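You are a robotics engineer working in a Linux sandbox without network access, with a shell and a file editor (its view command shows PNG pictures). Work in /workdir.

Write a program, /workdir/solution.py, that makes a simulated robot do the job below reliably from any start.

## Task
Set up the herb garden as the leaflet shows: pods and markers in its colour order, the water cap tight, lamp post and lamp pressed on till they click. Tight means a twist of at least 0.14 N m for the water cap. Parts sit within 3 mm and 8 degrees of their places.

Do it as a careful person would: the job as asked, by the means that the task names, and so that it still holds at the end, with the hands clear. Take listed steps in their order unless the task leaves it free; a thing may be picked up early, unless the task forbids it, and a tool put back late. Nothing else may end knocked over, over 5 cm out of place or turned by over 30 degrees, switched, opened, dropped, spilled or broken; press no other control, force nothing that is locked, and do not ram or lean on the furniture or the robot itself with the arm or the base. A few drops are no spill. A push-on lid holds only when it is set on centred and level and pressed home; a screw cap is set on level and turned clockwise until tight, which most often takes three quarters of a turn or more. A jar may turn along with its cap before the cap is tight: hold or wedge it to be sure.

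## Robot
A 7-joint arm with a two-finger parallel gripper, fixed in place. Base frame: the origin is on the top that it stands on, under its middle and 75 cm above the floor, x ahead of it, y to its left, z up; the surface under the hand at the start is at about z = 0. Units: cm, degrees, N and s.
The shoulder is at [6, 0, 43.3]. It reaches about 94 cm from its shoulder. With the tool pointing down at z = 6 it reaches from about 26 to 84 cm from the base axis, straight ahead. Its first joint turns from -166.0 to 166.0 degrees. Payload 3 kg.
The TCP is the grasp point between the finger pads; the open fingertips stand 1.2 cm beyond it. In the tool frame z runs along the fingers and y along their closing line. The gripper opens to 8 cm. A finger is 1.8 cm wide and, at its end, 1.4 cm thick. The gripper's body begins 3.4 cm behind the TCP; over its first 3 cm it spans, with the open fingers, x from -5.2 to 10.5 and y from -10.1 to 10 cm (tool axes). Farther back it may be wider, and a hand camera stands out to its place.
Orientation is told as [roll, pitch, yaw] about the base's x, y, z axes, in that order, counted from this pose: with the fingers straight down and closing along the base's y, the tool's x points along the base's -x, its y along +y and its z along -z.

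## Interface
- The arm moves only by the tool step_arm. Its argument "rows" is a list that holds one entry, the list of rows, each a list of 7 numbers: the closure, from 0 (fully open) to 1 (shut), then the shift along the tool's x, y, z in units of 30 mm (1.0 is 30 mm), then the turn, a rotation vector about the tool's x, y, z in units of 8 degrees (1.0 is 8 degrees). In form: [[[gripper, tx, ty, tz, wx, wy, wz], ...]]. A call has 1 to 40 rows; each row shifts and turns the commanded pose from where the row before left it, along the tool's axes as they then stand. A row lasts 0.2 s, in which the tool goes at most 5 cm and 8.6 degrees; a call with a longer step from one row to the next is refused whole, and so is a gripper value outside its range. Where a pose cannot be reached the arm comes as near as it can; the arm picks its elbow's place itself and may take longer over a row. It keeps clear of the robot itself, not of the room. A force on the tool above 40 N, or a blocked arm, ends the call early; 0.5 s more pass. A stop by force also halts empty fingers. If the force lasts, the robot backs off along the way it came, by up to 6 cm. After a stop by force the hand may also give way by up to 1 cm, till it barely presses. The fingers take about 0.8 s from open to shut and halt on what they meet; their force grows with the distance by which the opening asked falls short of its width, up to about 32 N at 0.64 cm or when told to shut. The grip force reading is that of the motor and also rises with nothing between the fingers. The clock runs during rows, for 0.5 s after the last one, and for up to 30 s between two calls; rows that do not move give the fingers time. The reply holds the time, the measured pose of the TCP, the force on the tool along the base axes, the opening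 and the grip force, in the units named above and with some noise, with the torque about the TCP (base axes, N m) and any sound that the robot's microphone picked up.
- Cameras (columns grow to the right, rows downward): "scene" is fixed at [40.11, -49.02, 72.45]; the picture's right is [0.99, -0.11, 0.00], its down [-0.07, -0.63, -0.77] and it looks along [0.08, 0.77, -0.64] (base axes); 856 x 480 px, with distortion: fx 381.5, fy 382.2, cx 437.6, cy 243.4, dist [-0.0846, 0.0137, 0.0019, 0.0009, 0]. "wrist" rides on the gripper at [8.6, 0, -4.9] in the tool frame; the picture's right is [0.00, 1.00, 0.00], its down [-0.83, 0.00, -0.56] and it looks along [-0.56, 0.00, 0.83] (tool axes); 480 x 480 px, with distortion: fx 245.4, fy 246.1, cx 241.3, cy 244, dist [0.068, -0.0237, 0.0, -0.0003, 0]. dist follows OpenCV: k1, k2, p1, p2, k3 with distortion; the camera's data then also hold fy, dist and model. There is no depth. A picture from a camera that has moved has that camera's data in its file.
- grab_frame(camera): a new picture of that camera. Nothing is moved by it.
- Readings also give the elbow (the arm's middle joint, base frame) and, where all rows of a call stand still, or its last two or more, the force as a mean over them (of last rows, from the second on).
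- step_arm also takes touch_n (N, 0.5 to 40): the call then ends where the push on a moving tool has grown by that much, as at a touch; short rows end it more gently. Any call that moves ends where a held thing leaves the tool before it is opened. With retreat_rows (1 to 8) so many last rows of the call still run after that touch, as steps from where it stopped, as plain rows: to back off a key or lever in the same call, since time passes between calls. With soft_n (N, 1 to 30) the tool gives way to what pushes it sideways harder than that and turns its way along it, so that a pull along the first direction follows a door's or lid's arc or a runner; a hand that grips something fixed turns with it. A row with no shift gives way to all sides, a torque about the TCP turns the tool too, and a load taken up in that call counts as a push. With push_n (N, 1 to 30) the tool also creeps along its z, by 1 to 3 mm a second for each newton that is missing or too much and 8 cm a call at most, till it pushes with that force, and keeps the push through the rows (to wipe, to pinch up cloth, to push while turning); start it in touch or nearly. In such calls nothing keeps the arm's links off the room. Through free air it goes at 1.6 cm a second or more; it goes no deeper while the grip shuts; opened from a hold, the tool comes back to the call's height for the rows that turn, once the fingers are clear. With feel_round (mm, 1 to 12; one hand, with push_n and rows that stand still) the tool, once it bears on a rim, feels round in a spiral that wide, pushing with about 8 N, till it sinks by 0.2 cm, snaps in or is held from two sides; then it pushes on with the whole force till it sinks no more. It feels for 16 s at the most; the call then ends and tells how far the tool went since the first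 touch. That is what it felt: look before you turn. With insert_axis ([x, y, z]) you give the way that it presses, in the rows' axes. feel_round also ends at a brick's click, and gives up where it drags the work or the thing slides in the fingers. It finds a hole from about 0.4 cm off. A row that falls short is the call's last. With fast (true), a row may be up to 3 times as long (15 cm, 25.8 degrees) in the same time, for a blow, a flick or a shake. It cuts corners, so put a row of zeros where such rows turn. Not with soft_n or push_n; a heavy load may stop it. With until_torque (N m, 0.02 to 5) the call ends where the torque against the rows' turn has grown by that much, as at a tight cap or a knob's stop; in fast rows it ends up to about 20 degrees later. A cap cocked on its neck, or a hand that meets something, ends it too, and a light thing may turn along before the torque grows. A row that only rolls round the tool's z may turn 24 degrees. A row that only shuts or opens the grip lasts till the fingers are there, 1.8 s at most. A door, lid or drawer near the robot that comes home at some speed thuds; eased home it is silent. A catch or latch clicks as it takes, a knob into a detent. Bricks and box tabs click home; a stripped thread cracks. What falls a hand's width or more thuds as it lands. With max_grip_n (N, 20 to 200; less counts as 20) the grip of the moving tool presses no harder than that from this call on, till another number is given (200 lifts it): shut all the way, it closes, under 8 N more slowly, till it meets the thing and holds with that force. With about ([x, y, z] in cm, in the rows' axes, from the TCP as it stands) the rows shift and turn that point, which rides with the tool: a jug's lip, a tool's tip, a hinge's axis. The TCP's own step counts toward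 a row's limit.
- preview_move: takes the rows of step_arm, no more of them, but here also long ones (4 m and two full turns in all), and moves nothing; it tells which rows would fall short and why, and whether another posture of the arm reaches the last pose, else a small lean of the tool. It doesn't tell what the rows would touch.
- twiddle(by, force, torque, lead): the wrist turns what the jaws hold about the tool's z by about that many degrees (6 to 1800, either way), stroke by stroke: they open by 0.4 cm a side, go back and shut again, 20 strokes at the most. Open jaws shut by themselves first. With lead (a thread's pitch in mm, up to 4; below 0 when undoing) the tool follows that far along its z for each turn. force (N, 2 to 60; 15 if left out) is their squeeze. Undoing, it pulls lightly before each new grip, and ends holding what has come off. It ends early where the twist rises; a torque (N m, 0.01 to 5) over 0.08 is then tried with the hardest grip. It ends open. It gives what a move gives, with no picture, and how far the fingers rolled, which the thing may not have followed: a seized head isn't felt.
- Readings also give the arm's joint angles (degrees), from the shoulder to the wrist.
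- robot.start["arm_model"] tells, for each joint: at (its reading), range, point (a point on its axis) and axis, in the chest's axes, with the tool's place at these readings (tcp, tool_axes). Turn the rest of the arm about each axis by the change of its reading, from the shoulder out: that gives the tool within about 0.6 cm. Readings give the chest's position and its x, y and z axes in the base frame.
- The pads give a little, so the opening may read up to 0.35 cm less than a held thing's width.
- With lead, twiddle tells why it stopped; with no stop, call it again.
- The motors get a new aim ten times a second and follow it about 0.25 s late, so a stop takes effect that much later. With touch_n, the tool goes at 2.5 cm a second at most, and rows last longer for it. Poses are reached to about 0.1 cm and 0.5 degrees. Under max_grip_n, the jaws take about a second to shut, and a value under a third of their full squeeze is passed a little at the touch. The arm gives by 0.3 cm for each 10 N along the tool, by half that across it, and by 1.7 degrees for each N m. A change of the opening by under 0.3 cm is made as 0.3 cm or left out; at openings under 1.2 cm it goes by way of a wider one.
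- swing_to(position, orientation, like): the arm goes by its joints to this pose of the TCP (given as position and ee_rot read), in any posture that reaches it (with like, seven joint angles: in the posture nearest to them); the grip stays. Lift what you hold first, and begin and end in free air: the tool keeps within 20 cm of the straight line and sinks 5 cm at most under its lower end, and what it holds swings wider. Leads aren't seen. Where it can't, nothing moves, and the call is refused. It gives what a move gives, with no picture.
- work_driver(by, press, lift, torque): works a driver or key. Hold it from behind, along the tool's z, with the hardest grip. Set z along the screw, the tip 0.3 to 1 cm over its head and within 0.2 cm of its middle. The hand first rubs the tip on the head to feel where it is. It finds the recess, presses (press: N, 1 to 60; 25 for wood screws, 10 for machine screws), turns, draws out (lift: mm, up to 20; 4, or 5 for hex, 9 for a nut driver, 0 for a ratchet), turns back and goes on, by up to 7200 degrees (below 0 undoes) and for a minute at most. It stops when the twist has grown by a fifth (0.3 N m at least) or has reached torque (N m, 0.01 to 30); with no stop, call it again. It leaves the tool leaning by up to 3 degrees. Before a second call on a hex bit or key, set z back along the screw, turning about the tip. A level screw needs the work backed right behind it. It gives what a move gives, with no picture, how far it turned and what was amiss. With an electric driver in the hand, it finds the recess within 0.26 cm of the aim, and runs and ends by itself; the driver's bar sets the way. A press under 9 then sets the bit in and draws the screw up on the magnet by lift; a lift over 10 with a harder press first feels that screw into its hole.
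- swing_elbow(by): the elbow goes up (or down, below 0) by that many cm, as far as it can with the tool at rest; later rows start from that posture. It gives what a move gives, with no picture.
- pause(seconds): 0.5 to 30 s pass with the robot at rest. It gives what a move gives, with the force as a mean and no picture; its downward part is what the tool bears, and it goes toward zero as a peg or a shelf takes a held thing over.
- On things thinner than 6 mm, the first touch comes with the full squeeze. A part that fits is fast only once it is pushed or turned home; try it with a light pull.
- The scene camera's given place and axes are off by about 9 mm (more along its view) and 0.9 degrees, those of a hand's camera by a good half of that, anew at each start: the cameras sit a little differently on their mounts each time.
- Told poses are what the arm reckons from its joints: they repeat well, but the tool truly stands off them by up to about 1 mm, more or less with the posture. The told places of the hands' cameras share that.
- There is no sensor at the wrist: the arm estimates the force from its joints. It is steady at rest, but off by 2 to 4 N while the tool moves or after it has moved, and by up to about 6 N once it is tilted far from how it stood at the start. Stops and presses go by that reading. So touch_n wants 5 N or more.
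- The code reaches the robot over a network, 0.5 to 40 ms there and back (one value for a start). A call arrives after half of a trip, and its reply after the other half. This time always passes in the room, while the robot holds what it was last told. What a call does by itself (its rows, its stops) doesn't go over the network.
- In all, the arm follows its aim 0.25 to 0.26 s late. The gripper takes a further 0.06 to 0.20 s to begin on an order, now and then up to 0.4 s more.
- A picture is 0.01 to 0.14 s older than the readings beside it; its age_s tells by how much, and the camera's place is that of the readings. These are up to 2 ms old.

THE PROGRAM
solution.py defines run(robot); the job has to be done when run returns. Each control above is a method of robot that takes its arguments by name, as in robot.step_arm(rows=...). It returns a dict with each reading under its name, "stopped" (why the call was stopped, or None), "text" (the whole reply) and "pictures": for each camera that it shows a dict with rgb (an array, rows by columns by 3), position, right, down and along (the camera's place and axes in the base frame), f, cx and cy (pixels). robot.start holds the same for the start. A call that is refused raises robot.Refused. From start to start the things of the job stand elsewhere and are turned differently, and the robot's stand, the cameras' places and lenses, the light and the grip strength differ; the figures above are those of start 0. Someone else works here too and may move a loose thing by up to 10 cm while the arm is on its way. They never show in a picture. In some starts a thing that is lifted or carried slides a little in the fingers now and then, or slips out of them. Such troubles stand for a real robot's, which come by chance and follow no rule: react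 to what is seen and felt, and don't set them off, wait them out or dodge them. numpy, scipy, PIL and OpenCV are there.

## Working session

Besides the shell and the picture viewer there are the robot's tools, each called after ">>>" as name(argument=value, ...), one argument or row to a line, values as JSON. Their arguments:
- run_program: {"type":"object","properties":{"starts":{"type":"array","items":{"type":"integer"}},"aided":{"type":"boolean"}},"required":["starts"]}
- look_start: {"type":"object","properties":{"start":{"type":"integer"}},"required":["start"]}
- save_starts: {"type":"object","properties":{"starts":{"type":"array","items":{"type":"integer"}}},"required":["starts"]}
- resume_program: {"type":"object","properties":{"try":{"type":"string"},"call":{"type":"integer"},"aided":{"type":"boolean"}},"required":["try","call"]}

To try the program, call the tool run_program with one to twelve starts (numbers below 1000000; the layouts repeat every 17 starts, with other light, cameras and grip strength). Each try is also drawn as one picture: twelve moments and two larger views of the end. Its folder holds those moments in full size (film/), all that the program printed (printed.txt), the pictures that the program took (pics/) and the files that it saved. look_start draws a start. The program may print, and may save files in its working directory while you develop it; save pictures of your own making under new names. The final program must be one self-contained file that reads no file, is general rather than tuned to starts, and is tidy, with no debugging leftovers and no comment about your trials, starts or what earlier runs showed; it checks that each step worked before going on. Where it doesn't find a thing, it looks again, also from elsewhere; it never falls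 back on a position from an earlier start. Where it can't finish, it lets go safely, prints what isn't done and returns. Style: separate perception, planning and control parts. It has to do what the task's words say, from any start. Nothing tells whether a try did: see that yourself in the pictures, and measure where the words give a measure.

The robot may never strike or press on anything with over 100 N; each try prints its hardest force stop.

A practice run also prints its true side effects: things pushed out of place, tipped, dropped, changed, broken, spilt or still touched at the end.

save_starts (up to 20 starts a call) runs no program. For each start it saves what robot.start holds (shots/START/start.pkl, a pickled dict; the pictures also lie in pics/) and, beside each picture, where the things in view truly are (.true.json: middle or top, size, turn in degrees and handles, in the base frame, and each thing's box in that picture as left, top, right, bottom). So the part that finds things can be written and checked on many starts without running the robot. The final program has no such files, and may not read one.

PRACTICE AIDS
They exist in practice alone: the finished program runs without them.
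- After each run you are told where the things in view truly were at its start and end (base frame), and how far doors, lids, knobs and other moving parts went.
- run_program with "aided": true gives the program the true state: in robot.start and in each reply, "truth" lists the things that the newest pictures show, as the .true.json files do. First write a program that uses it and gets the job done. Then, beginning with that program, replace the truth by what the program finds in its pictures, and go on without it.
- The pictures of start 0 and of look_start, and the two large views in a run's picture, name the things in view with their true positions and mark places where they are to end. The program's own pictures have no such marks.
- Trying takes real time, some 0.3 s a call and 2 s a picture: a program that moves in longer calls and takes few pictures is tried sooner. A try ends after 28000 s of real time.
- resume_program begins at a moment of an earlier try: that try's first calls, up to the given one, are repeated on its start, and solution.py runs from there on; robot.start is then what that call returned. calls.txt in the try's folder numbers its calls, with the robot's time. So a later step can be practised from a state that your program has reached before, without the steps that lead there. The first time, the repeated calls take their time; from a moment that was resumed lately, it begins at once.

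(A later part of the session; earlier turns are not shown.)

```bash
cd /workdir; cat src/60_control.py
```

```text
# ======================================================================================
# Control
# ======================================================================================

CAP_TORQUE = 0.2            # N m; tight is 0.14
CAP_OPENING = 5.2
LEAST_TURN = 270            # a cap that is hard to turn before this sits cocked
MOST_TURN = 1500            # one that is not tight by then has not caught the thread
LEAN = 0.2                  # how far a marker's top can be pushed aside in the rack


class Trouble(Exception):
    """A step did not go as planned."""


class NoWay(Trouble):
    """The arm does not get to a pose of the tool."""

    def __init__(self, pose):
        super().__init__(f'no way to {pose.p.round(1)}')
        self.pose = pose


class Slip(Trouble):
    """A part has left the fingers."""


def reading_pose(reply):
    return Pose(reply['position'], Rotation.from_euler('xyz', reply['ee_rot'], degrees=True).as_matrix() @ DOWN)


class Arm:
    """Moves the arm, and keeps track of the pose that it was last told (its aim)."""

    def __init__(self, robot):
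        self.robot = robot
        self.clicks = 0
        self.note(robot.start)
        self.aim = self.tool
        self.closure = 1 - self.gap / FULL_OPENING

    def note(self, reply):
        self.reply = reply
        self.tool = reading_pose(reply)
        self.q = np.array(reply['joint angles'], float)
        self.gap = float(reply['finger_gap'])
        self.force = np.array(reply['contact_force'], float)
        heard = ' '.join(line for line in reply['text'].splitlines() if line.startswith('heard'))
        self.clicks += 'snap' in heard or 'click' in heard
        tell_reply(self) #dev

    def rows_through(self, poses):
        rows = []
        for a, b in zip(poses, poses[1:]):
            step = a.inv() * b
            rows.append([float(v) for v in (np.clip(self.closure, 0, 1), *(step.p / 3), *(turn_of(step.R) / 8))])
        return rows

    def still(self, count):
        return self.rows_through([self.aim] * (count + 1))

    def run(self, rows, **options):
        self.note(self.robot.step_arm(rows=[rows], **options))

    def follow(self, poses, **options):
        """Goes through the poses, one a row. False if it was stopped or fell short."""
        poses = [self.aim] + list(poses)
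        for k in range(0, len(poses) - 1, 40):
            stretch = poses[k:k + 41]
            self.run(self.rows_through(stretch), **options)
            shift, angle = self.tool.gap_to(stretch[-1])
            if self.reply['stopped'] or shift > 0.6 or angle > 2.5:
                self.aim = self.tool
                return False
            self.aim = stretch[-1]
        return True

    def glide(self, way, step=1.2, **options):
        return self.follow(along([self.aim] + list(way), step, min(5.0, 8 * step))[1:], **options)

    def can_glide(self, way):
        rows = self.rows_through(along([self.aim] + list(way), 2.0, 7.0))
        verdict = self.robot.preview_move(rows=[rows[:40]])['text']
        if 'every row is in reach' not in verdict: print('      preview', self.q, verdict[:400]) #dev
        return 'every row is in reach' in verdict

    def settle(self, target, point=(0, 0, 0), tolerance=0.04):
        """Trims the aim till the point (tool frame) stands where it would with the tool at the target."""
        for _ in range(4):
            error = target(point) - self.tool(point)
            if np.linalg.norm(error[:2]) < tolerance and abs(error[2]) < 2 * tolerance:
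                break
            self.follow([self.aim.moved(0.7 * error)] * 2)

    def rest(self):
        """Takes over the pose in which a call that moves by itself has left the tool."""
        self.aim = self.tool

    def swing(self, q):
        target = tool_at(q)
        with warnings.catch_warnings():
            warnings.simplefilter('ignore')
            angles = Rotation.from_matrix(target.R @ DOWN).as_euler('xyz', degrees=True)
        self.note(self.robot.swing_to(position=target.p.tolist(), orientation=angles.tolist(), like=q.tolist()))
        shift, angle = self.tool.gap_to(target)
        arrived = not self.reply['stopped'] and shift < 0.6 and angle < 2.5
        self.aim = target if arrived else self.tool
        return arrived

    def trace(self, q):
        """Takes the tool along the way of a swing by rows; the arm then picks its posture itself."""
        travel = abs(q - self.q) @ [1.0, 1.0, 1.0, 1.0, 0.5, 0.5, 0.5]
        way = [tool_at(s) for s in np.linspace(self.q, q, int(travel / 6) + 2)[1:]]
        return self.can_glide(way) and self.glide(way, 2.5)

    def open_to(self, opening):
        self.closure = 1 - opening / FULL_OPENING
        if abs(self.gap - opening) > 0.1:
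            self.run(self.still(2))

    def shut(self):
        self.closure = 1.0
        self.run(self.still(3))


@dataclass
class Hold:
    """A part in the fingers."""
    part: Part
    pose: Pose                  # of the part, in the tool's frame
    grasp: Grasp
    gap: float
    known: bool = True          # False once it has shifted in a way that is not known


class Pilot:
    """Takes the hand through the room and does the single motions of the job."""

    def __init__(self, arm, scene):
        self.arm, self.scene = arm, scene
        self.hold = None
        self.way_out = []       # back to free air, while the hand is down among the things

    def held_part(self):
        return replace(self.hold.part, pose=self.arm.tool * self.hold.pose, depth=0.0)

    def check_hold(self):
        if self.hold and self.arm.gap < min(0.5 * self.hold.gap, 0.35):
            part, self.hold = self.hold.part, None
            raise Slip(f'the {part} slipped out of the fingers')
        if self.hold and self.hold.known and abs(self.arm.gap - self.hold.gap) > 0.6:
            self.hold.known = False
            raise Trouble(f'the {self.hold.part} has shifted in the fingers')

    def swing(self, router, q):
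        try:
            arrived = self.arm.swing(q)
        except self.arm.robot.Refused:
            print('      refused', self.arm.q, q) #dev
            router.refused.append(q)
            arrived = self.arm.trace(q)
        self.check_hold()
        return arrived

    def slide(self, router, target):
        """Goes straight to a pose by rows; False if it can't set out."""
        way = router.straight_way(self.arm.q, target)
        if not way or not self.arm.can_glide(way):
            return False
        self.arm.glide(way, 0.6, touch_n=14)
        return True

    def climb(self, router):
        """Goes up a little unless that makes the room tighter; False if it does not."""
        way = [self.arm.aim, self.arm.aim.moved(3 * Z)]
        room = router.room(trails(self.arm.q[None], way)[:, 0])
        return (room[0] < 0 or room.min() > min(room[0] - 0.2, 0.5)) and self.arm.glide(way[1:], 0.6, touch_n=8)

    def go_toward(self, router, goals):
        """One attempt to get to one of the postures; False if there is no way. A long load goes straight if it can."""
        arm, target = self.arm, tool_at(goals[0])
        if self.hold and self.hold.part.kind.long and arm.tool.gap_to(target)[1] < 30 and self.slide(router, target):
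            return True
        route = router.route(arm.q, goals)
        for q in route or []:
            if not self.swing(router, q) or abs(arm.q - q).max() > 20:
                break
        return bool(route) or bool(self.hold) and (self.slide(router, target) or arm.tool.p[2] < 16 and self.climb(router))

    def travel(self, goals):
        """Takes the arm to one of the postures, which are all of one pose of the tool."""
        arm, target = self.arm, tool_at(goals[0])
        load = self.hold and Cloud(self.hold.pose(self.hold.part.kind.cloud.points))
        router = Router(self.scene.obstacles(), round(arm.gap, 1), load)
        for _ in range(8):
            for least in [0.4] + [0.0] * 6:
                if router.room(arm.q[None])[0] > least or not self.climb(router):
                    break
            went = self.go_toward(router, goals)
            self.check_hold()
            shift, angle = arm.tool.gap_to(target)
            if shift < 0.6 and angle < 2.5:
                return
            if went and 'force' in (arm.reply['stopped'] or ''):
                self.climb(router)
                break
            if not went:
                break
        raise NoWay(target)

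    def approach(self, access, opening=None):
        """Goes to the start of an access, and makes sure that the arm can follow it from there."""
        way = with_roll(access.way, access.tight)
        if opening is not None:
            self.arm.open_to(min(opening, self.arm.gap))
        try:
            self.travel(access.postures)
        except NoWay:
            raise NoWay(way[-1]) from None
        room = arm_room(self.scene.obstacles(), trails(self.arm.q[None], way)[:, 0])
        if room.min() < 0.5 - SWAY or not self.arm.can_glide(way[1:]):
            raise NoWay(way[-1])
        if opening is not None:
            self.arm.open_to(opening)

    def creep(self, target, step, touch=7):
        """Moves to a pose unless it touches something first."""
        arrived = self.arm.glide([target], step, touch_n=touch)
        self.check_hold()
        return arrived

    def descend(self, way, point=(0, 0, 0)):
        """From free air to the pose just clear of the part."""
        self.way_out = [way[0]]
        if not self.creep(way[1], 0.6, 8):
            raise Trouble('the hand met something on its way down')
        self.way_out = [way[1], way[0]]
        self.arm.settle(way[1], point)

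    def withdraw(self):
        way, self.way_out = self.way_out, []
        for pose, step in zip(way, (0.3, 0.9)):
            if pose is way[-1] or pose.p[2] > self.arm.aim.p[2]:
                self.arm.glide([pose], step)
                self.check_hold()

    def reach(self, tool):
        """The last bit of the way, straight down."""
        self.arm.settle(tool.moved((self.way_out[0].p - tool.p)[2] * Z))
        if not self.creep(self.arm.aim.moved((tool.p - self.arm.tool.p)[2] * Z), 0.2, 6):
            if (self.arm.tool.p - tool.p)[2] > 0.2:
                raise Trouble('the fingers met something on their way down')
            self.arm.glide([self.arm.aim.moved(0.12 * Z)])

    def wedge_in(self, tool, opening, marker, tight):
        """The last bit of the way to a marker in the rack. The hand rolls so that one pad's edge dips into the gap,
        nudges the marker aside as far as its slot lets it lean, and rolls back as the finger goes in."""
        arm, edge = self.arm, leading_edge(tool, opening, marker, tight)
        corner = marker.pose(MARKER.height * Z) + MARKER.solids[1].half[1] * tight
        out, down = (corner - tool(edge)) @ tight, (corner - tool(edge))[2]
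        above = tool.turned(wedge_roll(tight), tool(edge)).moved((out + 0.3) * tight + (down + 0.5) * Z)
        arm.glide([above], 0.4)
        arm.settle(above, edge)
        self.creep(arm.aim.moved(-0.95 * Z), 0.1, 5)
        print('      dipped', (arm.tool(edge) - corner) @ tight, (arm.tool(edge) - corner)[2], 'of', -down, arm.force) #dev
        if arm.tool(edge)[2] > corner[2] - 0.08:
            raise Trouble('the finger did not dip in between the markers')
        arm.glide([arm.aim.moved(-((arm.aim(edge) - corner) @ tight + 1.2 * LEAN) * tight)], 0.25)
        print('      nudged', (arm.tool(edge) - corner) @ tight, (arm.tool(edge) - corner)[2], arm.force) #dev
        entered = tool.moved((arm.aim(edge) - tool(edge)) @ tight * tight + max(-down - 0.4, 0) * Z)
        self.creep(entered, 0.25, 16)
        print('      entered', (arm.tool(edge) - corner) @ tight, (arm.tool(edge) - corner)[2], arm.force, arm.tool.gap_to(tool)) #dev
        if arm.tool(edge)[2] < corner[2] - 0.2:
            self.creep(tool.moved(-1.4 * LEAN * tight), 0.25, 16)
        print('      wedged', (arm.tool(edge) - corner) @ tight, (arm.tool(edge) - corner)[2], arm.force, arm.tool.gap_to(tool)) #dev
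        if arm.tool(edge)[2] > tool(edge)[2] + 0.25:
            raise Trouble('the finger did not get in between the markers')

    def grip(self, part, grasp):
        """Shuts the fingers on a part; they centre it and square it up between them."""
        self.arm.shut()
        if self.arm.gap < 0.2 or abs(self.arm.gap - grasp.width + 0.1) > (1.5 if grasp.rough else 0.4):
            gap = self.arm.gap
            self.arm.open_to(grasp.opening)
            raise Trouble(f'the fingers closed to {gap:.1f} cm on the {part}')
        print('      gripped', self.arm.gap, self.arm.force) #dev
        pose = self.arm.tool.inv() * part.pose
        pose = pose.turned(turn_onto(pose.R @ grasp.pose.R[:, 1], Y), PAD_MIDDLE * Z)
        pose.p[1] = grasp.pose.inv().p[1]
        self.hold = Hold(part, pose, replace(grasp, pose=pose.inv()), self.arm.gap, not grasp.rough)

    def height_over(self, goal):
        return self.held_part().pose.p[2] - goal.p[2]

    def lower(self, goal, lead):
        """Lowers the held part till it bears, slowly where it enters and where it ends. Returns how high it stayed."""
        heights = [self.height_over(goal)]
        while heights[-1] > -0.7:
            h = heights[-1]
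            heights.append(h - (0.3 if h > lead + 0.9 else 0.25 if 0.6 < h < lead - 1.5 else 0.12))
        self.arm.follow([self.arm.aim.moved((h - heights[0]) * Z) for h in heights[1:]], touch_n=6)
        self.check_hold()
        return self.height_over(goal)

    def feel_in(self, goal, width):
        """Feels round for the opening that the held part goes into. Returns how high it stayed."""
        self.arm.run(self.arm.still(3), push_n=8, feel_round=width, insert_axis=(self.arm.aim.R.T @ -Z).tolist())
        self.arm.rest()
        self.check_hold()
        return self.height_over(goal)

    def let_go(self):
        """Opens the fingers; returns the part where it then is."""
        part, opening = self.held_part(), self.hold.grasp.opening
        self.hold = None
        self.arm.open_to(opening)
        if self.way_out:
            self.way_out[0] = self.arm.aim.moved(max((self.way_out[0].p - self.arm.aim.p)[2], 2.0) * Z)
        return part

    def set_down(self):
        """The last resort: lowers the held part onto whatever is below it, and lets go."""
        self.way_out = [self.arm.aim] * 2
        self.arm.glide([self.arm.aim.moved(-self.arm.aim.p[2] * Z)], 0.4, touch_n=6)
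        self.let_go()

    def press(self, height):
        """Comes down from that height over a part and presses it with the fingertips, harder and harder, till it clicks."""
        arm, clicks, unloaded = self.arm, self.arm.clicks, self.arm.force[2]
        if self.creep(arm.aim.moved(-(height + 0.8) * Z), 0.15, 5):
            raise Trouble('there was nothing to press on')
        start = arm.tool.p[2]
        print('      touched', arm.tool.p, arm.force) #dev
        for _ in range(40):
            if arm.clicks > clicks or arm.force[2] - unloaded > 33 or arm.reply['stopped'] and arm.force[2] > 20:
                break
            if start - arm.tool.p[2] > 2.5:
                raise Trouble('the part gave way under the fingers')
            rows = arm.rows_through([arm.aim, arm.aim.moved(-0.12 * Z)])
            arm.aim = arm.aim.moved(-0.12 * Z)
            arm.run(rows)
        print('      pressed', arm.tool.p, arm.force, arm.clicks - clicks) #dev
        return arm.clicks > clicks

    def twiddle(self, angle):
        """Turns the cap between the fingers, and leaves them open with their way out straight up.
        Returns how far they rolled, and whether they stopped at the torque asked."""
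        arm = self.arm
        reply = arm.robot.twiddle(by=angle, force=25, torque=CAP_TORQUE * (1 if angle > 0 else 3), lead=10 * CAP_LEAD * np.sign(angle))
        arm.note(reply)
        arm.rest()
        arm.open_to(CAP_OPENING)
        self.way_out = [arm.aim.moved(2 * Z), arm.aim.moved(6 * Z)]
        return np.sign(angle) * abs(float(reply.get('fingers rolled', 0))), 'torque asked' in (reply['stopped'] or '')
```

```bash
cd /workdir; cat src/70_job.py
```

```text
# ======================================================================================
# The job
# ======================================================================================

# Poses of the tool (place, yaw, pitch) to look for the trough from; and, counted from it, to look at all things from.
FIRST_LOOKS = [((38, 15, 30), 0, 30), ((38, -8, 30), 0, 30), ((38, 38, 30), 0, 30), ((46, 15, 36), 0, 20), ((34, 15, 36), 60, 25)]
SURVEY = [((2, 2, 18), -60, 25), ((4, -13, 13), 0, 15), ((-4, -34, 17), 0, 30), ((8, -34, 17), 15, 30), ((2, -20, 17), 60, 30),
          ((0, 2, 24), 30, 10), ((-10, 15, 17), 90, 15), ((-10, 22, 17), 30, 30), ((-10, 29, 17), 0, 30), ((-4, 36, 17), -15, 30)]
GONE = 0.25         # a part in plain view that matches worse than this is not where it was
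MOST_ROUNDS, MOST_TROUBLES, MOST_REPEATS = 140, 40, 6


class Lookout:
    """Takes the hand's camera to where it is needed, and keeps the scene true to what it shows."""

    def __init__(self, pilot):
        self.pilot, self.arm, self.scene = pilot, pilot.arm, pilot.scene
        self.eye = Eye()
        self.doubts = []        # places where the scene may be wrong
        self.rounds = 0
        self.post_measured = False

    def look(self):
        picture = self.arm.robot.grab_frame(camera='wrist')['pictures']['wrist']
        log_picture(self, picture) #dev
        return View(self.eye, picture, self.arm.tool, self.arm.gap)

    def look_from(self, poses, most_cost=np.inf):
        """A view from the first of the poses that the arm gets to, in a list; empty if there is none."""
        obstacles = self.scene.obstacles()
        for goals in itertools.islice(filter(len, (free_postures(obstacles, pose, most_cost) for pose in poses)), 2):
            try:
                self.pilot.travel(goals)
            except NoWay:
                continue
            self.arm.open_to(FULL_OPENING)
            return [self.look()]
        return []

    def look_round(self, place, height, count=3):
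        views = []
        for poses in viewpoints(place, height):
            views += self.look_from(poses, 45) if len(views) < count else []
        return views

    def tour(self):
        """Views of the whole work space; each tour takes them from somewhat other places."""
        aside = 4 * (self.rounds > 0) * about(2, 140 * self.rounds) @ X
        self.rounds += 1
        return [view for p, yaw, pitch in SURVEY
                for view in self.look_from(tool_pose(self.scene.trough.p + p + aside + rise * Z, yaw, pitch) for rise in (0, 6, 12))]

    def survey(self):
        """Finds the trough, learns how the camera sits, reads the leaflet and finds the parts."""
        scene, views = self.scene, []
        for p, yaw, pitch in FIRST_LOOKS:
            views = self.look_from([tool_pose(p, yaw, pitch)])
            scene.trough = views and find_trough(views[0])
            if scene.trough:
                break
        else:
            raise Trouble('the trough was not found')
        scene.unseen = 19.0
        views += self.tour()
        scene.trough = fit_trough(views, scene.trough, Obstacles([]), (1.2, 0.8, 0.5, 0.3, 0.2, 0.1, 0.1), True)
        print('   trough', scene.trough.p, turn_of(scene.trough.R), 'mount', self.eye.mount.p, turn_of(self.eye.mount.R), match_of(TROUGH_LOOKS, scene.trough, views, Obstacles([]))) #dev
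        if match_of(TROUGH_LOOKS, scene.trough, views, Obstacles([])).share < 0.6:
            raise Trouble('the views of the trough do not agree')
        self.eye.balance = balance_of(views, scene.trough)
        order = next(filter(None, (read_leaflet(view, scene.trough) for view in self.leaflet_views(views))), None)
        if not order:
            raise Trouble('the leaflet could not be read')
        scene.steps = steps_of(scene.trough, order)
        self.take_stock(views, AREA)
        if scene.missing():
            scene.unseen = 19.0
            self.take_stock(views + self.tour(), AREA)

    def leaflet_views(self, views):
        yield from views
        for y, x in itertools.product((-13, 0, 13), (5, 0)):
            yield from self.look_from([tool_pose(self.scene.trough((x, y, 14)), 0, 15)])

    def take_stock(self, views, area):
        """Drops the parts that are not where they were, and looks for all that are missing."""
        scene = self.scene
        scene.unseen = 0.0
        self.track(views)
        for part in scene.loose():
            if self.is_gone(part, views):
                scene.remove(part)
        search = scene.missing() and Search(views, area)
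        for kind, colour, count in scene.missing():
            count -= sum(self.claim(seat, views) for seat in scene.seats if (seat.kind, seat.colour) == (kind, colour) and not seat.part)
            for part in search.find(kind, colour, count, scene) if count > 0 else []:
                scene.add(part)
                print('      found', part, part.middle, 'axis', part.pose.R[:, 2], 'yaw %.0f' % turn_of(part.pose.R)[2], part.depth, part.sure) #dev
        print('   missing', [(k.name, c, n) for k, c, n in scene.missing()]) #dev

    def track(self, views):
        """Follows the trough, which slides a little whenever something is pushed into it."""
        pose, match = track_trough(views, self.scene, [self.pilot.held_part()] if self.pilot.hold else [])
        print('      track', (pose.p - self.scene.trough.p)[:2], turn_of(pose.R)[2], '%.2f %.0f' % (match.share, match.visible)) #dev
        if match.visible > 3 * PLAIN and match.share > 0.7:
            self.scene.move_trough(pose)

    def claim(self, seat, views):
        """Whether the views show a part in the seat; it is then taken into the scene."""
        if not seat.tried:
            return False
        part, match = fit_part(seat.filled(), views, self.scene.obstacles(), FINE, (0.3, 0.3, 0.4, 0, 0, 0))
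        print('      claim', part, part.pose.p - seat.pose.p, match) #dev
        if match.share > 0.45 and np.linalg.norm(part.pose.p - seat.pose.p) < 1.0:
            seat.part = seat.filled()
            self.scene.parts.append(seat.part)
        return seat.part is not None

    def is_gone(self, part, views):
        _, match = fit_part(part, views, self.scene.obstacles(part), FINE[1:])
        if match.visible > 2 * PLAIN and match.share < 0.4: print('      weak', part, part.middle, match) #dev
        return match.visible > (5 if part.looks.tint == 'white' else 2) * PLAIN and match.share < GONE and not match.views

    def lose(self, part, why):
        self.scene.remove(part)
        self.doubts.append(part.middle)
        raise Trouble(f'the {part} {why}')

    def beware(self):
        """A long part that is missing may stick up anywhere."""
        self.scene.unseen = 26.0 * any(kind.long for kind, _, _ in self.scene.missing())

    def search_all(self):
        self.beware()
        self.take_stock(self.tour(), AREA)

    def study(self, place):
        """Looks closely at a place from several sides and puts the scene right there."""
        self.beware()
        views, scene = self.look_round(place, 21), self.scene
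        doubtful = [part for part in scene.loose() if not part.sure and np.linalg.norm(part.middle - place) < 7]
        known = [part for part in scene.parts if part not in doubtful]
        scene.parts = list(known)
        self.take_stock(views, np.clip(place[:2, None] + [-25, 25], AREA[:, :1], AREA[:, 1:]))
        for part in scene.parts:
            if part not in known and np.linalg.norm(part.middle - place) < 7:
                part.sure = True
                part.parkings = max((old.parkings for old in doubtful if old.kind is part.kind), default=0)

    def check_round(self, part, view):
        """Makes sure that the loose things round a part are still where they were."""
        for other in self.scene.loose():
            if other is not part and np.linalg.norm(other.middle - part.middle) < 20 and self.is_gone(other, [view]):
                self.lose(other, 'is no longer where it was')

    def locate(self, part, views):
        """Updates the pose of a part from close views, of which the last is new. Returns the change."""
        things = self.scene.obstacles(part)
        fitted, match = refit(part, views, things)
        latest = match_of(part.looks, fitted.pose, views[-1:], things, floor_of(part))
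        print('      locate', part, fitted.middle - part.middle, turn_of(fitted.pose.R @ part.pose.R.T), '%.2f %.0f / %.2f %.0f' % (match.share, match.visible, latest.share, latest.visible)) #dev
        if latest.visible > PLAIN and latest.share < GONE:
            self.lose(part, 'is no longer where it was')
        if match.visible < PLAIN or match.share < 0.45:
            return Pose()
        change, (shift, angle) = fitted.pose * part.pose.inv(), part.pose.gap_to(fitted.pose)
        part.pose = fitted.pose
        if shift > 0.7 or angle > 8:
            raise Trouble(f'the {part} stands otherwise than thought')
        return change

    def check_held(self, view, suspect):
        """Puts the hold right if the part has slid in the fingers."""
        hold = self.pilot.hold
        slid = fit_held(self.pilot.held_part(), view, self.scene.obstacles(), suspect)
        if slid:
            hold.pose = self.arm.tool.inv() * slid.pose
            hold.grasp = replace(hold.grasp, pose=hold.pose.inv())

    def check_seated(self, seat):
        """Makes sure that a part that has been let go is in its seat."""
        views = [self.look()]
        self.track(views)
        part, match = fit_part(seat.part, views, self.scene.obstacles(seat.part), FINE, (0.3, 0.3, 0.1, 0, 0, 0))
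        print('      seated', part, part.pose.p - seat.pose.p, '%.2f %.0f' % (match.share, match.visible)) #dev
        if match.visible > PLAIN and match.share < GONE:
            self.lose(seat.part, 'is not seen in its place')

    def measure_post(self, post):
        """The pose of the mounted post, with its lean."""
        views = self.look_round(post.pose(15 * Z), 15, 2)
        self.track(views)
        fitted, match = fit_part(post, views, self.scene.obstacles(post), FINE, (0.1, 0.1, 0.05, 0.7, 0.7, 1.5), Pose(post.pose(post.depth * Z)))
        print('      post top', fitted.pose(16.8 * Z), 'was', post.pose(16.8 * Z), turn_of(fitted.pose.R), match) #dev
        self.post_measured = True
        if match.share > 0.45:
            post.pose = fitted.pose
        return post.pose

    def inspect(self):
        """Whether all parts are seen in their seats."""
        views = [view for y in (-11, 9) for view in self.look_round(self.scene.trough((-2, y, 3)), 24, 1)]
        self.track(views)
        for seat in self.scene.seats:
            print('      inspect', seat.part, (lambda f: (f[0].pose.p - seat.pose.p, '%.2f %.0f' % (f[1].share, f[1].visible)))(fit_part(seat.part, views, self.scene.obstacles(seat.part), FINE, (0.3, 0.3, 0.3, 0, 0, 0)))) #dev
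            if self.is_gone(seat.part, views):
                self.lose(seat.part, 'is not seen in its place')
        return True


class Gardener:
    """Does the leaflet's steps in their order, and gets over what goes wrong on the way."""

    def __init__(self, robot):
        self.arm, self.scene = Arm(robot), Scene()
        self.pilot = Pilot(self.arm, self.scene)
        self.lookout = Lookout(self.pilot)
        self.banned = []        # poses of the tool that did not work
        self.restarts = 0       # of the cap on its thread
        self.finished = False

    def work(self):
        troubles = collections.Counter()
        for _ in range(MOST_ROUNDS):
            try:
                self.advance()
            except (Trouble, self.arm.robot.Refused) as trouble:
                print(f'{self.arm.reply["time_s"]:.0f} s: {trouble}')
                troubles[str(trouble)] += 1
                if isinstance(trouble, NoWay):
                    self.banned.append(trouble.pose)
                if isinstance(trouble, Slip):
                    self.lookout.doubts.append(np.r_[self.arm.tool.p[:2], 4.0])
            if self.finished or sum(troubles.values()) > MOST_TROUBLES or max(troubles.values(), default=0) > MOST_REPEATS:
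                break

    def advance(self):
        """Does the next thing that is due."""
        scene = self.scene
        step = next((step for step in scene.steps if not all(seat.part and seat.fast for seat in step)), [])
        seats = [seat for seat in step if not seat.part]
        wanted = scene.parts_for(seats)
        unsure = [part for part in wanted if not part.sure]
        if self.pilot.way_out:
            self.pilot.withdraw()
        elif self.pilot.hold:
            self.put_down()
        elif not scene.steps:
            self.lookout.survey()
        elif self.lookout.doubts:
            self.lookout.study(self.lookout.doubts.pop())
        elif not step:
            self.finished = self.lookout.inspect()
        elif not seats:
            self.fasten(step[0])
        elif len(wanted) < len(seats):
            self.lookout.search_all()
            if any(kind is seats[0].kind for kind, _, _ in scene.missing()):
                raise Trouble(f'a {seats[0].kind.name} is not to be seen')
        elif unsure and len(unsure) == len(wanted) or any(not part.upright and part.middle[2] > 6 for part in unsure):
            self.lookout.study(unsure[0].middle)
        else:
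            move = plan_move(scene, seats, self.banned)
            if not move:
                for part in wanted:
                    part.sure = False
                raise Trouble(f'no way was found to take a {seats[0].kind.name}')
            tell_move(self, move) #dev
            if not move.part.sure:
                self.lookout.study(move.part.middle)
            elif move.seat and move.part.kind is LAMP and not self.lookout.post_measured:
                move.seat.pose = self.lookout.measure_post(scene.steps[-2][0].part) * LAMP_ON_POST
            else:
                trough = scene.trough
                self.take(move.part, move.transfer)
                self.bring(move, trough)

    def reach_for(self, part, access, opening):
        """Brings the open fingers down to a part, looking at it on the way."""
        pilot, lookout = self.pilot, self.lookout
        if part.kind.round:
            part.pose = access.goal
        pilot.approach(access, opening)
        views = [lookout.look()]
        before = part.pose
        lookout.track(views)
        lookout.locate(part, views)
        change = part.pose * before.inv()
        lookout.check_round(part, views[0])
        way = [access.way[0]] + [change * pose for pose in access.way[1:]]
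        if self.scene.obstacles(part).clearance(HAND, *stacked(along(way, 0.5, 3.0)), 1.0).min() < HAND_MARGIN / 2:
            raise Trouble(f'there is less room at the {part} than thought')
        try:
            pilot.descend(way)
            change = lookout.locate(part, views + [lookout.look()])
            if access.tight is None:
                pilot.reach(change * way[2])
            else:
                pilot.wedge_in(change * way[2], opening, part, access.tight)
        except Trouble:
            self.banned.append(way[2])
            raise

    def take(self, part, transfer):
        self.reach_for(part, transfer.pick, transfer.grasp.opening)
        try:
            self.pilot.grip(part, transfer.grasp)
        except Trouble as trouble:
            self.lookout.lose(part, f'was missed: {trouble}')
        self.scene.remove(part)
        self.lookout.post_measured = False
        if transfer.pick.tight is not None:
            self.arm.glide([self.arm.aim.moved(1.4 * LEAN * transfer.pick.tight)])
        self.pilot.withdraw()

    def access_to(self, goals, lead):
        """A way to one of the goals; with a load the wrist is turned over only if there is no other."""
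        hold, obstacles = self.pilot.hold, self.scene.obstacles()
        site = Site(obstacles, hold.part.kind, goals, lead, [hold.grasp], self.banned)
        return site.best_access([family_of(self.arm.q)]) or site.best_access(range(3))

    def carry_over(self, access, trough, suspect=False):
        """Carries the held part to just above its goal, which was planned with the trough at that pose. Returns the goal
        as it is seen from there; None if the part has slid so far in the fingers that the way has to be planned anew."""
        pilot, lookout = self.pilot, self.lookout
        pilot.approach(access)
        view = lookout.look()
        if pilot.hold.known:
            lookout.check_held(view, suspect)
        lookout.track([view])
        goal = self.scene.trough * trough.inv() * access.goal
        change = goal * pilot.hold.pose.inv() * access.way[2].inv()
        if np.linalg.norm(turn_of(change.R)) > 3:
            return None
        pilot.descend([access.way[0]] + [change * pose for pose in access.way[1:]], pilot.hold.pose.p)
        return goal

    def insert(self, goal, lead):
        """Lowers the held part into its place; False if it stays on top."""
        pilot = self.pilot
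        height = pilot.lower(goal, lead)
        print('      lowered %.2f of %.2f' % (height, lead)) #dev
        if lead and height > 0.3:
            height = pilot.feel_in(goal, 5)
            print('      felt %.2f' % height, 'off', pilot.held_part().pose.p - goal.p) #dev
            if np.linalg.norm((pilot.held_part().pose.p - goal.p)[:2]) > 0.9 or height < -0.9:
                return False
        return not lead or height < max(0.55, (0.2 if pilot.hold.part.kind is DOME else 0.45) * lead)

    def bring(self, move, trough):
        """Takes the held part to its goal, which was planned with the trough at that pose, and lets it go there."""
        pilot, clicks = self.pilot, self.arm.clicks
        goals = [trough.inv() * goal for goal in move.goals]
        access, misses = move.transfer.place, 0
        for attempt in range(5):
            if attempt or family_of(self.arm.q) != family_of(access.postures[0]):
                trough = self.scene.trough
                access = self.access_to([trough * goal for goal in goals], move.lead)
            try:
                goal = access and self.carry_over(access, trough, misses > 0)
                if goal:
                    if move.seat:
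                        move.seat.tried = True
                    if self.insert(goal, move.lead):
                        break
                    self.banned += access.way[2:] * (misses > 0)
                    misses += 1
                    pilot.withdraw()
            except NoWay as trouble:
                self.banned.append(trouble.pose)
        else:
            raise Trouble(f'the {move.part} did not go in')
        part = self.leave(goal, move.lead)
        if move.seat:
            move.seat.part = part
            move.seat.fast = part.kind not in (CAP, POST, LAMP) or part.kind is not CAP and self.arm.clicks > clicks
        pilot.withdraw()
        if move.seat:
            self.lookout.check_seated(move.seat)

    def leave(self, goal, lead):
        """Lets the held part go, and takes it into the scene."""
        part = self.pilot.let_go()
        part = replace(part, pose=goal, depth=lead, parkings=part.parkings + 1, sure=bool(lead) or part.upright and part.kind is not DOME)
        self.scene.parts.append(part)
        return part

    def put_down(self):
        """Sets the held part down at a station or, failing that, on a free spot just as it is held or where it was taken."""
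        part, taken, known = self.pilot.held_part(), self.pilot.hold.part, self.pilot.hold.known
        options = (stations(self.scene, part, lying) for lying in (not part.upright, part.upright) if known)
        for goals, lead in itertools.chain(options, [(free_spots(self.scene, part, part.pose.R), 0.0), ([taken.pose], taken.depth)]):
            access = goals and self.access_to(goals, lead)
            try:
                goal = access and self.carry_over(access, self.scene.trough)
            except NoWay as trouble:
                self.banned.append(trouble.pose)
                continue
            if goal and self.insert(goal, lead):
                self.leave(goal, lead).sure = bool(lead)
                return
            self.pilot.withdraw()
        raise Trouble(f'there is no place to put the {part} down')

    def access_from_above(self, part, height, opening, families):
        grasp = Grasp(Pose((part.kind.height + height) * Z, DOWN), opening, opening)
        goals = [part.pose * Pose(R=about(2, yaw)) for yaw in range(0, 360, 360 if part.kind.round else 45)]
        site = Site(self.scene.obstacles(part), part.kind, goals, part.depth, [grasp], self.banned)
        access = site.best_access(families) or site.best_access(range(3))
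        if not access:
            raise Trouble(f'no way was found to the top of the {part}')
        tell_access(self, access) #dev
        return access

    def screw(self, seat):
        """Gives the cap one more turn or less; one that binds early is undone to begin anew. With the wrist turned over
        toward its stop in the cap's direction, the last joint does the turning and the arm keeps still."""
        cap = seat.part
        self.reach_for(cap, self.access_from_above(cap, 0.3, CAP_OPENING, [1]), CAP_OPENING)
        rolled, hard = self.pilot.twiddle(360)
        turned = seat.turned + rolled
        print('      turned', turned, hard, self.arm.tool.p, self.arm.q) #dev
        if hard and turned < LEAST_TURN and self.restarts < 2:
            self.restarts += 1
            self.pilot.twiddle(-turned - 90)
            turned, hard = 0.0, False
        sunk = np.minimum(CAP_LEAD * np.array([seat.turned, turned]) / 360, CAP_THREAD)
        cap.pose = seat.pose = seat.pose.moved((sunk[0] - sunk[1]) * Z)
        seat.turned, seat.fast = turned, hard
        return hard or rolled > 350 and turned < MOST_TURN

    def press(self, seat):
        access = self.access_from_above(seat.part, TIP, 0.0, range(3))
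        self.pilot.approach(access, 0.0)
        self.pilot.descend(access.way)
        seat.fast = self.pilot.press((access.way[1].p - access.way[2].p)[2])
        return seat.fast

    def fasten(self, seat):
        """Screws the cap on, or presses the post or the lamp on till it clicks."""
        went_well = self.screw(seat) if seat.kind is CAP else self.press(seat)
        self.pilot.withdraw()
        self.arm.open_to(FULL_OPENING)
        self.lookout.check_seated(seat)
        if not went_well:
            raise Trouble(f'the {seat.part} is not fast yet')

    def finish(self):
        """Lets go of what is still held, takes the hand clear and tells what is not done."""
        pilot = self.pilot
        for action in (pilot.withdraw, self.put_down, self.put_down, pilot.set_down, pilot.withdraw):
            try:
                if pilot.hold or action == pilot.withdraw:
                    action()
            except (Trouble, self.arm.robot.Refused) as trouble:
                print(trouble)
        undone = [seat for seat in self.scene.seats if not (seat.part and seat.fast)]
        if self.finished:
            print('The herb garden is set up.')
        elif not self.scene.steps:
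            print('Not done: nothing has been set up.')
        else:
            print('Not done:', ', '.join(str(seat.filled()) for seat in undone) or 'the last check')


def run(robot):
    gardener = Gardener(robot)
    gardener.work()
    gardener.finish()
```

```bash
cd /workdir; cat src/00_head.py src/30_kit.py; cat tmp/lamp.py; cat build.sh; cat dev_run.py ex/none.py ex/skip.py
```

```text
"""Sets up the herb garden: net pots, pods, domes, markers, float gauge, water cap, lamp post, lamp.

Parts of this file: geometry, the robot's model, the kit's model, perception, planning, control, the job.
Lengths are in cm and angles in degrees; poses are in the robot's base frame unless said otherwise.
"""
import collections
import functools
import itertools
import warnings
from dataclasses import dataclass, field, replace

import cv2
import numpy as np
from scipy.spatial.transform import Rotation



# ======================================================================================
# The kit's model. A part's frame has its origin under its middle, z up and y along the trough.
# ======================================================================================

@dataclass
class Body:
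    """A convex piece of a thing as the camera sees it: sections (radius, z) or (half x, half y, z)."""
    sections: list
    tint: str = ''              # none: the part's own colour
    weight: float = 1.0         # how much its outline counts
    at: tuple = (0, 0, 0)
    lying: bool = True          # whether its outline shows when the thing lies on its side

    def __post_init__(self):
        table = np.array(self.sections, float)
        self.corners = self.at + np.vstack([
            ring(s[0], s[1], 48) if len(s) == 2 else s * np.array([[1, 1, 1], [-1, 1, 1], [-1, -1, 1], [1, -1, 1]])
            for s in table])
        low, high = self.corners.min(0), self.corners.max(0)
        self.solid = Solid(Pose((low + high) / 2), (high - low) / 2, table.shape[1] == 2)


class Looks:
    """How a thing looks: its bodies, of which the first is the most telling."""

    def __init__(self, bodies, colour=''):
        self.bodies = [replace(b, tint=b.tint or colour) for b in bodies]
        self.tint, self.anchor = self.bodies[0].tint, bodies[0].solid.pose.p
        self.corners = np.vstack([b.corners[::max(len(b.corners) // 16, 1)] for b in bodies])
        self.solids = Obstacles([b.solid for b in bodies])
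        self.opaque = np.array([b.tint not in ('hole', 'glass') for b in self.bodies])

    def shows(self, k, eye, points):
        """Which points of a body's outline the other bodies neither hide nor blend with."""
        others = self.opaque & (np.arange(len(self.bodies)) != k)
        if not others.any():
            return np.ones(len(points), bool)
        alike = np.array([b.tint == self.bodies[k].tint != 'any' for b in self.bodies])
        entry = self.solids.entry(eye, points, -0.03)
        return (entry[others] > 1).all(0) & np.isinf(entry[others & alike]).all(0)


@dataclass(eq=False)
class Kind:
    name: str
    solids: list
    holds: list                 # the solids that the pads may press on
    bodies: list
    tilts: list                 # the ways in which it can rest on a top, as rotation vectors
    holder: float = 0.0         # how deep it stands in the holder that it comes in
    pitches: tuple = tuple(range(-90, 91, 5))
    spare: float = 0.7          # room between each open pad and the part
    endwise: float = 0.0        # what it costs to hold it along its y

    def __post_init__(self):
        self.round = all(s.round for s in self.solids)
        self.height = max(s.pose.p[2] + s.half[2] for s in self.solids)
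        self.cloud = Cloud(np.vstack([s.skin(0.5) for s in self.solids]))
        self.long = np.ptp(self.cloud.points, axis=0).max() > 15


@functools.lru_cache(None)
def looks_of(kind, colour):
    return Looks(kind.bodies, colour)


POT = Kind('net pot', [cylinder(1.9, 0, 4.4), cylinder(2.6, 4.4, 5.8)], [1],
           [Body([(2.58, 4.4), (2.58, 5.8)], 'black'), Body([(1.85, 0), (1.97, 4.4)], 'black', 0.6)],
           [0 * Y, 83 * Y, 180 * Y])
POD = Kind('pod', [cylinder(1.65, 0, 6.8)], [0],
           [Body([(1.61, 3.25), (1.61, 6.7), (1.5, 6.8)]), Body([(1.6, 0), (1.6, 3.25)], 'black', 0.2)],
           [0 * Y, 90 * Y, 180 * Y])
DOME = Kind('dome', [cylinder(2.2, 0, 4.4)], [0],
            [Body([(2.18, 4.12), (1.9, 4.4)], 'glass', lying=False),
             Body([(2.18, 0), (2.18, 4.12), (1.9, 4.4)], 'glass', 0.5)],
            [0 * Y, 90 * Y, 180 * Y])
MARKER = Kind('marker', [box(-0.22, 0.22, -0.65, 0.65, 0, 1.7), box(-0.3, 0.3, -1.8, 1.8, 1.7, 4.0)], [1],
              [Body([(0.27, 1.75, 1.72), (0.27, 1.75, 4.0)]), Body([(0.22, 0.65, 0), (0.22, 0.65, 1.7)], weight=0.3)],
              [90 * Y], holder=1.5, pitches=tuple(range(-90, 91, 5)) + (-23, 47, 49, 51, 53), spare=0.5)
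GAUGE = Kind('float gauge', [cylinder(0.6, 0, 10)], [0], [Body([(0.59, 0), (0.59, 9.92)], 'orange')], [90 * Y], holder=2.4)
CAP = Kind('water cap', [cylinder(1.8, 0, 1.9)], [0], [Body([(1.76, 0.05), (1.76, 1.75), (1.7, 1.9)], 'blue')], [0 * Y, 90 * Y, 180 * Y])
POST = Kind('lamp post', [box(-0.75, 0.75, -1.25, 1.25, 0, 14.9), box(-0.5, 0.5, -1.0, 1.0, 14.9, 16.8)], [0],
            [Body([(0.42, 0.87, 16.7), (0.42, 0.87, 16.8)], 'white', 0.5), Body([(0.48, 0.95, 14.9), (0.48, 0.95, 16.7)], 'any'),
             Body([(0.74, 1.22, 2.9), (0.74, 1.22, 14.9)], 'any'), Body([(0.5, 1.0, 0), (0.5, 1.0, 2.9)], 'any', 0.5)],
            [90 * Y, 90 * X], holder=2.4, pitches=tuple(range(-90, 91, 10)))
LAMP = Kind('lamp', [box(-2, 2, -14, 14, 0, 1.4), box(-2, 2, -2.45, 2.45, 0, 2.7)], [1],
            [Body([(1.96, 13.95, 1.2), (1.88, 13.9, 1.4)], 'white'), Body([(1.95, 13.95, 0.05), (1.96, 13.95, 1.2)], 'any', 0.2),
             Body([(1.9, 2.42, 1.4), (1.94, 2.42, 2.52), (1.84, 2.32, 2.7)], 'any', 0.6)],
            [0 * Y, 180 * Y, 90 * Y], pitches=tuple(range(-30, 46, 3)), endwise=3.0)
COLOURS = ('green', 'red', 'yellow', 'purple')
# What the kit holds; the parts that are easier to tell come first.
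KIT = ([(CAP, '', 1), (GAUGE, '', 1)] + [(kind, colour, 1) for kind in (POD, MARKER) for colour in COLOURS]
       + [(LAMP, '', 1), (DOME, '', 4), (POST, '', 1), (POT, '', 4)])

# The trough's frame has its origin in the middle of its top.
TROUGH_HEIGHT = 7.6
HOLE_RADIUS = 2.02
HOLES = [np.array([-0.2, 14.8 - 7.2 * k, 0]) for k in range(4)]
SLOTS = [hole - 4.7 * X for hole in HOLES]
SOCKET = np.array([4.6, 4.0, 0])
GAUGE_HOLE = np.array([4.0, -14.5, 0])
NECK = np.array([-2.4, -14.5, 1.3])
CAP_LEAD, CAP_THREAD = 0.3, 0.8     # how far the cap sinks in a turn, and at most
LAMP_ON_POST = Pose(14.9 * Z)
TROUGH_SOLIDS = [box(-6.5, 6.5, -19, 19, -TROUGH_HEIGHT, 0, fillet=0.4), cylinder(1.4, 0, NECK[2], *NECK[:2])]
TROUGH_LOOKS = Looks([Body([(HOLE_RADIUS, 0)], at=hole) for hole in HOLES] + [Body([(0.27, 0.715, 0)], at=slot) for slot in SLOTS]
                     + [Body([(0.61, 1.1, 0)], at=SOCKET), Body([(0.62, 0)], at=GAUGE_HOLE), Body([(0.98, 0)], at=NECK)], 'hole')

# The board under the trough and the leaflet that leans behind it, in the trough's frame.
BOARD_TOP = 1.2
BOARD = box(-23.2, 28.8, -38, 38, -TROUGH_HEIGHT - BOARD_TOP, -TROUGH_HEIGHT)
LEAFLET_FACE = Pose((8.8, 0, -TROUGH_HEIGHT), about(1, 36))
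LEAFLET = box(-0.5, 4, -21.3, 21.3, 0, 33).placed(LEAFLET_FACE)
AREA = np.array([[-2.0, 60.0], [-33.0, 68.0]])      # where things are looked for
ROOM = [box(-60, 90, -120, 120, -5, 0), box(64, 90, -120, 120, 0, 150), box(-10, 26, -90, -34.5, 0, 25)]


@dataclass(eq=False)
class Part:
    kind: Kind
    pose: Pose
    colour: str = ''
    depth: float = 0.0          # how deep it stands in a holder or in its place
    facings: tuple = (0,)       # the turns in its seat with which it shows the side that it showed at first
    parkings: int = 0           # how often it has been set down at a station
    sure: bool = True           # False until a doubtful part has been looked at closely
    tumbled: bool = False       # whether it leans on something or lies on top of it

    @property
    def looks(self):
        return looks_of(self.kind, self.colour)

    @property
    def middle(self):
        return self.pose(self.kind.height / 2 * Z)

    @property
    def upright(self):
        return self.pose.R[2, 2] > 0.9

    @property
    def standing(self):
        return abs(self.pose.R[2, 2]) > 0.99

    @property
    def racked(self):
        return self.kind is MARKER and self.depth == MARKER.holder

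    @property
    def parked(self):
        """Whether it is a marker that stands in the filler neck, where it is free to turn and to lean."""
        return self.kind is MARKER and self.depth > MARKER.holder and self.pose.p[2] > BOARD_TOP + TROUGH_HEIGHT - 1

    def solids(self):
        return [s.placed(self.pose) for s in self.kind.solids]

    def holder(self):
        """The block in which it stands at first."""
        half_x, half_y = {MARKER: (1.5, 2.5), GAUGE: (1.7, 1.7), POST: (1.8, 2.3)}[self.kind]
        return box(-half_x, half_x, -half_y, half_y, -0.2, self.depth).placed(self.pose)

    def __str__(self):
        return f'{self.colour} {self.kind.name}'.strip()


@dataclass(eq=False)
class Seat:
    """A place that a part is to take."""
    kind: Kind
    pose: Pose
    lead: float                 # how far the part goes in
    colour: str = ''
    part: Part = None
    tried: bool = False
    fast: bool = True           # False while it is still to be pressed or screwed home
    turned: float = 0.0         # how far its part has been screwed on

    def filled(self):
        return Part(self.kind, self.pose, self.colour, self.lead)


def steps_of(trough, order):
    """The leaflet's steps, each a list of seats."""
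    def at(place, depth):
        return trough * Pose(place - depth * Z)

    post = at(SOCKET, 2.9)
    return [[Seat(POT, at(hole, 4.4), 4.4) for hole in HOLES],
            [Seat(POD, at(hole, 4.0), 5.4, colour) for hole, colour in zip(HOLES, order)],
            [Seat(DOME, at(hole, -0.4), 2.4) for hole in HOLES],
            [Seat(MARKER, at(slot, 1.65), 1.65, colour) for slot, colour in zip(SLOTS, order)],
            [Seat(GAUGE, at(GAUGE_HOLE, 7.24), 7.24)],
            [Seat(CAP, at(NECK, 0.5), 0.5, fast=False)],
            [Seat(POST, post, 2.9, fast=False)],
            [Seat(LAMP, post * LAMP_ON_POST, 1.9, fast=False)]]


@dataclass
class Scene:
    """All that is known of the room."""
    trough: Pose = None
    holders: list = field(default_factory=list)
    parts: list = field(default_factory=list)
    steps: list = field(default_factory=list)
    unseen: float = 26.0        # up to this height the work space counts as taken

    @property
    def seats(self):
        return [seat for step in self.steps for seat in step]

    def loose(self):
        return [part for part in self.parts if all(seat.part is not part for seat in self.seats)]

    def parts_for(self, seats):
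        return [part for part in self.loose() if any((s.kind, s.colour) == (part.kind, part.colour) for s in seats)]

    def missing(self):
        counts = [(kind, colour, count - sum(p.kind is kind and p.colour == colour for p in self.parts))
                  for kind, colour, count in KIT]
        return [entry for entry in counts if entry[2] > 0]

    def neighbours(self, part):
        """The markers next to a marker in the rack; they leave a gap that is only as wide as a finger."""
        return [other for other in self.parts if other is not part and other.racked and part.racked
                and np.linalg.norm(other.middle - part.middle) < 5.8]

    def add(self, part):
        if not part.kind.round:
            agreement = part.pose.R[:, 1] @ self.trough.R[:, 1] * part.upright
            part.facings = (0,) if agreement > 0.5 else (180,) if agreement < -0.5 else (0, 180)
        self.parts.append(part)
        if part.kind.holder and part.depth == part.kind.holder:
            self.holders.append(part.holder())

    def remove(self, part):
        self.parts.remove(part)
        for seat in self.seats:
            if seat.part is part:
                seat.part = None

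    def move_trough(self, pose):
        """The trough has slid to that pose, with its seats and all that it carries."""
        change, self.trough = pose * self.trough.inv(), pose
        for thing in self.seats + [part for part in self.parts if part.depth not in (0, part.kind.holder)]:
            thing.pose = change * thing.pose

    def fixed(self):
        kit = [s.placed(self.trough) for s in TROUGH_SOLIDS + [BOARD, LEAFLET]] if self.trough else []
        return STAND + ROOM + kit + self.holders + [box(*AREA.ravel(), 0, self.unseen)] * (self.unseen > 0)

    def obstacles(self, without=None):
        return Obstacles(self.fixed() + [s for part in self.parts if part is not without for s in part.solids()])

    def levels(self, xy, margin):
        """The heights of table, board and trough, and which of the places lie on each, give or take the margin."""
        points = np.c_[xy, np.full(len(xy), BOARD_TOP - 0.01)]
        on_board = abs(self.trough.inv()(points) - BOARD.pose.p)[:, :2] - BOARD.half[:2]
        on_trough = abs(self.trough.inv()(points))[:, :2] - TROUGH_SOLIDS[0].half[:2]
        on_board, on_trough = on_board.max(1), on_trough.max(1)
        return [(0.0, on_board > -margin), (BOARD_TOP, (on_board < margin) & (on_trough > -margin)),
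                (BOARD_TOP + TROUGH_HEIGHT, on_trough < margin)]
exec(open('tmp/plan.py').read().split("for s in map")[0])
rng=np.random.default_rng(int(sys.argv[1]))
for s,y in ((2,8.7),(4,13.7),(2,2),(2,-1),(2,5),(2,12),(2,18),(4,4),(4,9),(4,22)):
    sc=layout(s)
    for step in sc.steps[:7]:
        for x in step:
            p=next((p for p in sc.loose() if (p.kind,p.colour)==(x.kind,x.colour)),None)
            if p: sc.parts.remove(p)
            x.part=x.filled(); sc.parts.append(x.part)
    sc.parts=[p for p in sc.parts if p.kind is LAMP or p not in sc.loose()]
    sc.move_trough(sc.trough.moved(np.r_[rng.uniform(-0.5,0.1),rng.uniform(-0.3,0.1),0]))
    lamp=next(p for p in sc.parts if p.kind is LAMP); lamp.pose=Pose((24.5+rng.uniform(-0.2,0.2),y,1.2))
    _p('layout',s,'lamp',lamp.pose.p,'trough',sc.trough.p)
    for _ in range(3):
        t=time.time(); m=plan_move(sc,sc.steps[7],[])
        if not m: _p('   NOPLAN'); break
        T=m.transfer; q=T.pick.postures[posture_cost(T.pick.postures).argmin()]
        rest=replace(sc,parts=[p for p in sc.parts if p is not lamp])
        r=Router(rest.obstacles(),4.7,Cloud(T.grasp.pose.inv()(LAMP.cloud.points))); t1=time.time()
        w=r.straight_way(q,T.place.way[0]) if T.pick.way[0].gap_to(T.place.way[0])[1]<30 else None
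        rt=None if w else r.route(q,T.place.postures)
        _p('  ','seat' if m.seat else 'st','%.1f'%T.score,'w',T.grasp.width,describe(T.pick.way[2]),(T.pick.way[0].p-T.pick.way[1].p).round(1),q.round(),'->',T.place.way[2].p.round(1),'straight %.0f'%(w[0].p[2]-T.pick.way[0].p[2]) if w else 'route %s'%(rt and len(rt)),'%.0f+%.0fs'%(t1-t,time.time()-t1),flush=True)
        if m.seat: break
        lamp.pose=T.place.goal; lamp.parkings+=1
#!/bin/bash
# build.sh [dev script]: solution.py from src (plus the development helpers)
cd /workdir
if [ -z "$1" ]; then cat src/[0-9]*.py | grep -v '#dev$' > solution.py; else cat src/[0-9]*.py dev_world.py dev_run.py "$@" > solution.py; fi
python3 -m py_compile solution.py && wc -l solution.py
import pickle,time
np.set_printoptions(suppress=True,linewidth=200,precision=2)
import builtins,signal,os,re,sys,traceback
LIMIT=4800
def _late(*a): builtins.print('WATCHDOG',flush=True); os._exit(3)
signal.signal(signal.SIGALRM,_late); signal.alarm(LIMIT)
_T0=time.time(); _NOW=[0,0,0]
def print(*x):
    s=re.sub(r'(\d\.\d\d)\d+',r'\1',' '.join(map(str,x)).replace('np.float64','').replace('np.float32',''))
    open('out.txt','a').write(s+'\n')
    if not s.startswith(' '): builtins.print(s)
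KEYS=('time_s','position','ee_rot','contact_force','moment','finger_gap','gripper_force','joint angles','elbow','chest position','chest axes','mean force')
def tell_reply(a):
    r=a.reply; _NOW[0]=r['time_s']; _NOW[2]+=1
    x=[l.replace("the force on the tool changed by as much as was asked; the commanded pose now lies on the row's line, as far along as the tool got",'TOUCH').replace('; the commanded pose is now the measured one','') for l in r['text'].split('\n') if l.split(':')[0] not in KEYS and not l.startswith(('joints allow','stops so far'))]
    if x and r is not a.robot.start: print('        %.1f'%r['time_s'],a.tool.p,'F',r['contact_force'],'gap',r['finger_gap'],x)
def log_picture(lo,pic):
    a=lo.arm; h=lo.pilot.hold; tag=sys._getframe(2).f_code.co_name
    if tag=='look_from': tag=sys._getframe(3).f_code.co_name
    P=lambda t:(t.p,t.R)
    e=dict(tag=tag,t=_NOW[0],tool=P(a.tool),gap=a.gap,q=a.q,pic=dict(pic,rgb=cv2.imencode('.png',pic['rgb'])[1]),mount=P(lo.eye.mount),balance=lo.eye.balance,
           trough=lo.scene.trough and P(lo.scene.trough),parts=[(p.kind.name,p.colour,p.depth,p.pose.p,p.pose.R) for p in lo.scene.parts],holders=[(s.pose.p,s.pose.R,s.half) for s in lo.scene.holders],
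           held=h and (h.part.kind.name,h.part.colour,h.pose.p,h.pose.R))
    pickle.dump(e,open('log.pk','ab')); print('        pic',_NOW[1],tag,'%.1f'%_NOW[0]); _NOW[1]+=1
def tell_access(g,a): print('     access',describe(a.way[-1]),'leg',(a.way[0].p-a.way[1].p).round(1),a.postures[posture_cost(a.postures).argmin()].round())
def tell_move(g,m):
    print('  == %.0f s (real %.0f)'%(_NOW[0],time.time()-_T0),m.part,m.part.middle,'seat' if m.seat else 'station','score %.1f width %.2f'%(m.transfer.score,m.transfer.grasp.width))
    tell_access(g,m.transfer.pick); tell_access(g,m.transfer.place)
_run=run
def run(robot):
    try: _run(robot)
    except Exception: print(traceback.format_exc())
    print('end %.0f s, real %.0f s'%(_NOW[0],time.time()-_T0))
_survey=Lookout.survey
def _skip(self):
    _survey(self); sc=self.scene
    for step in sc.steps[:SKIP]:
        for seat in step: sc.holders+=seat.filled().solids()
    sc.steps=sc.steps[SKIP:]
Lookout.survey=_skip
SKIP=3; MOST_TROUBLES=6; signal.alarm(2200)
```

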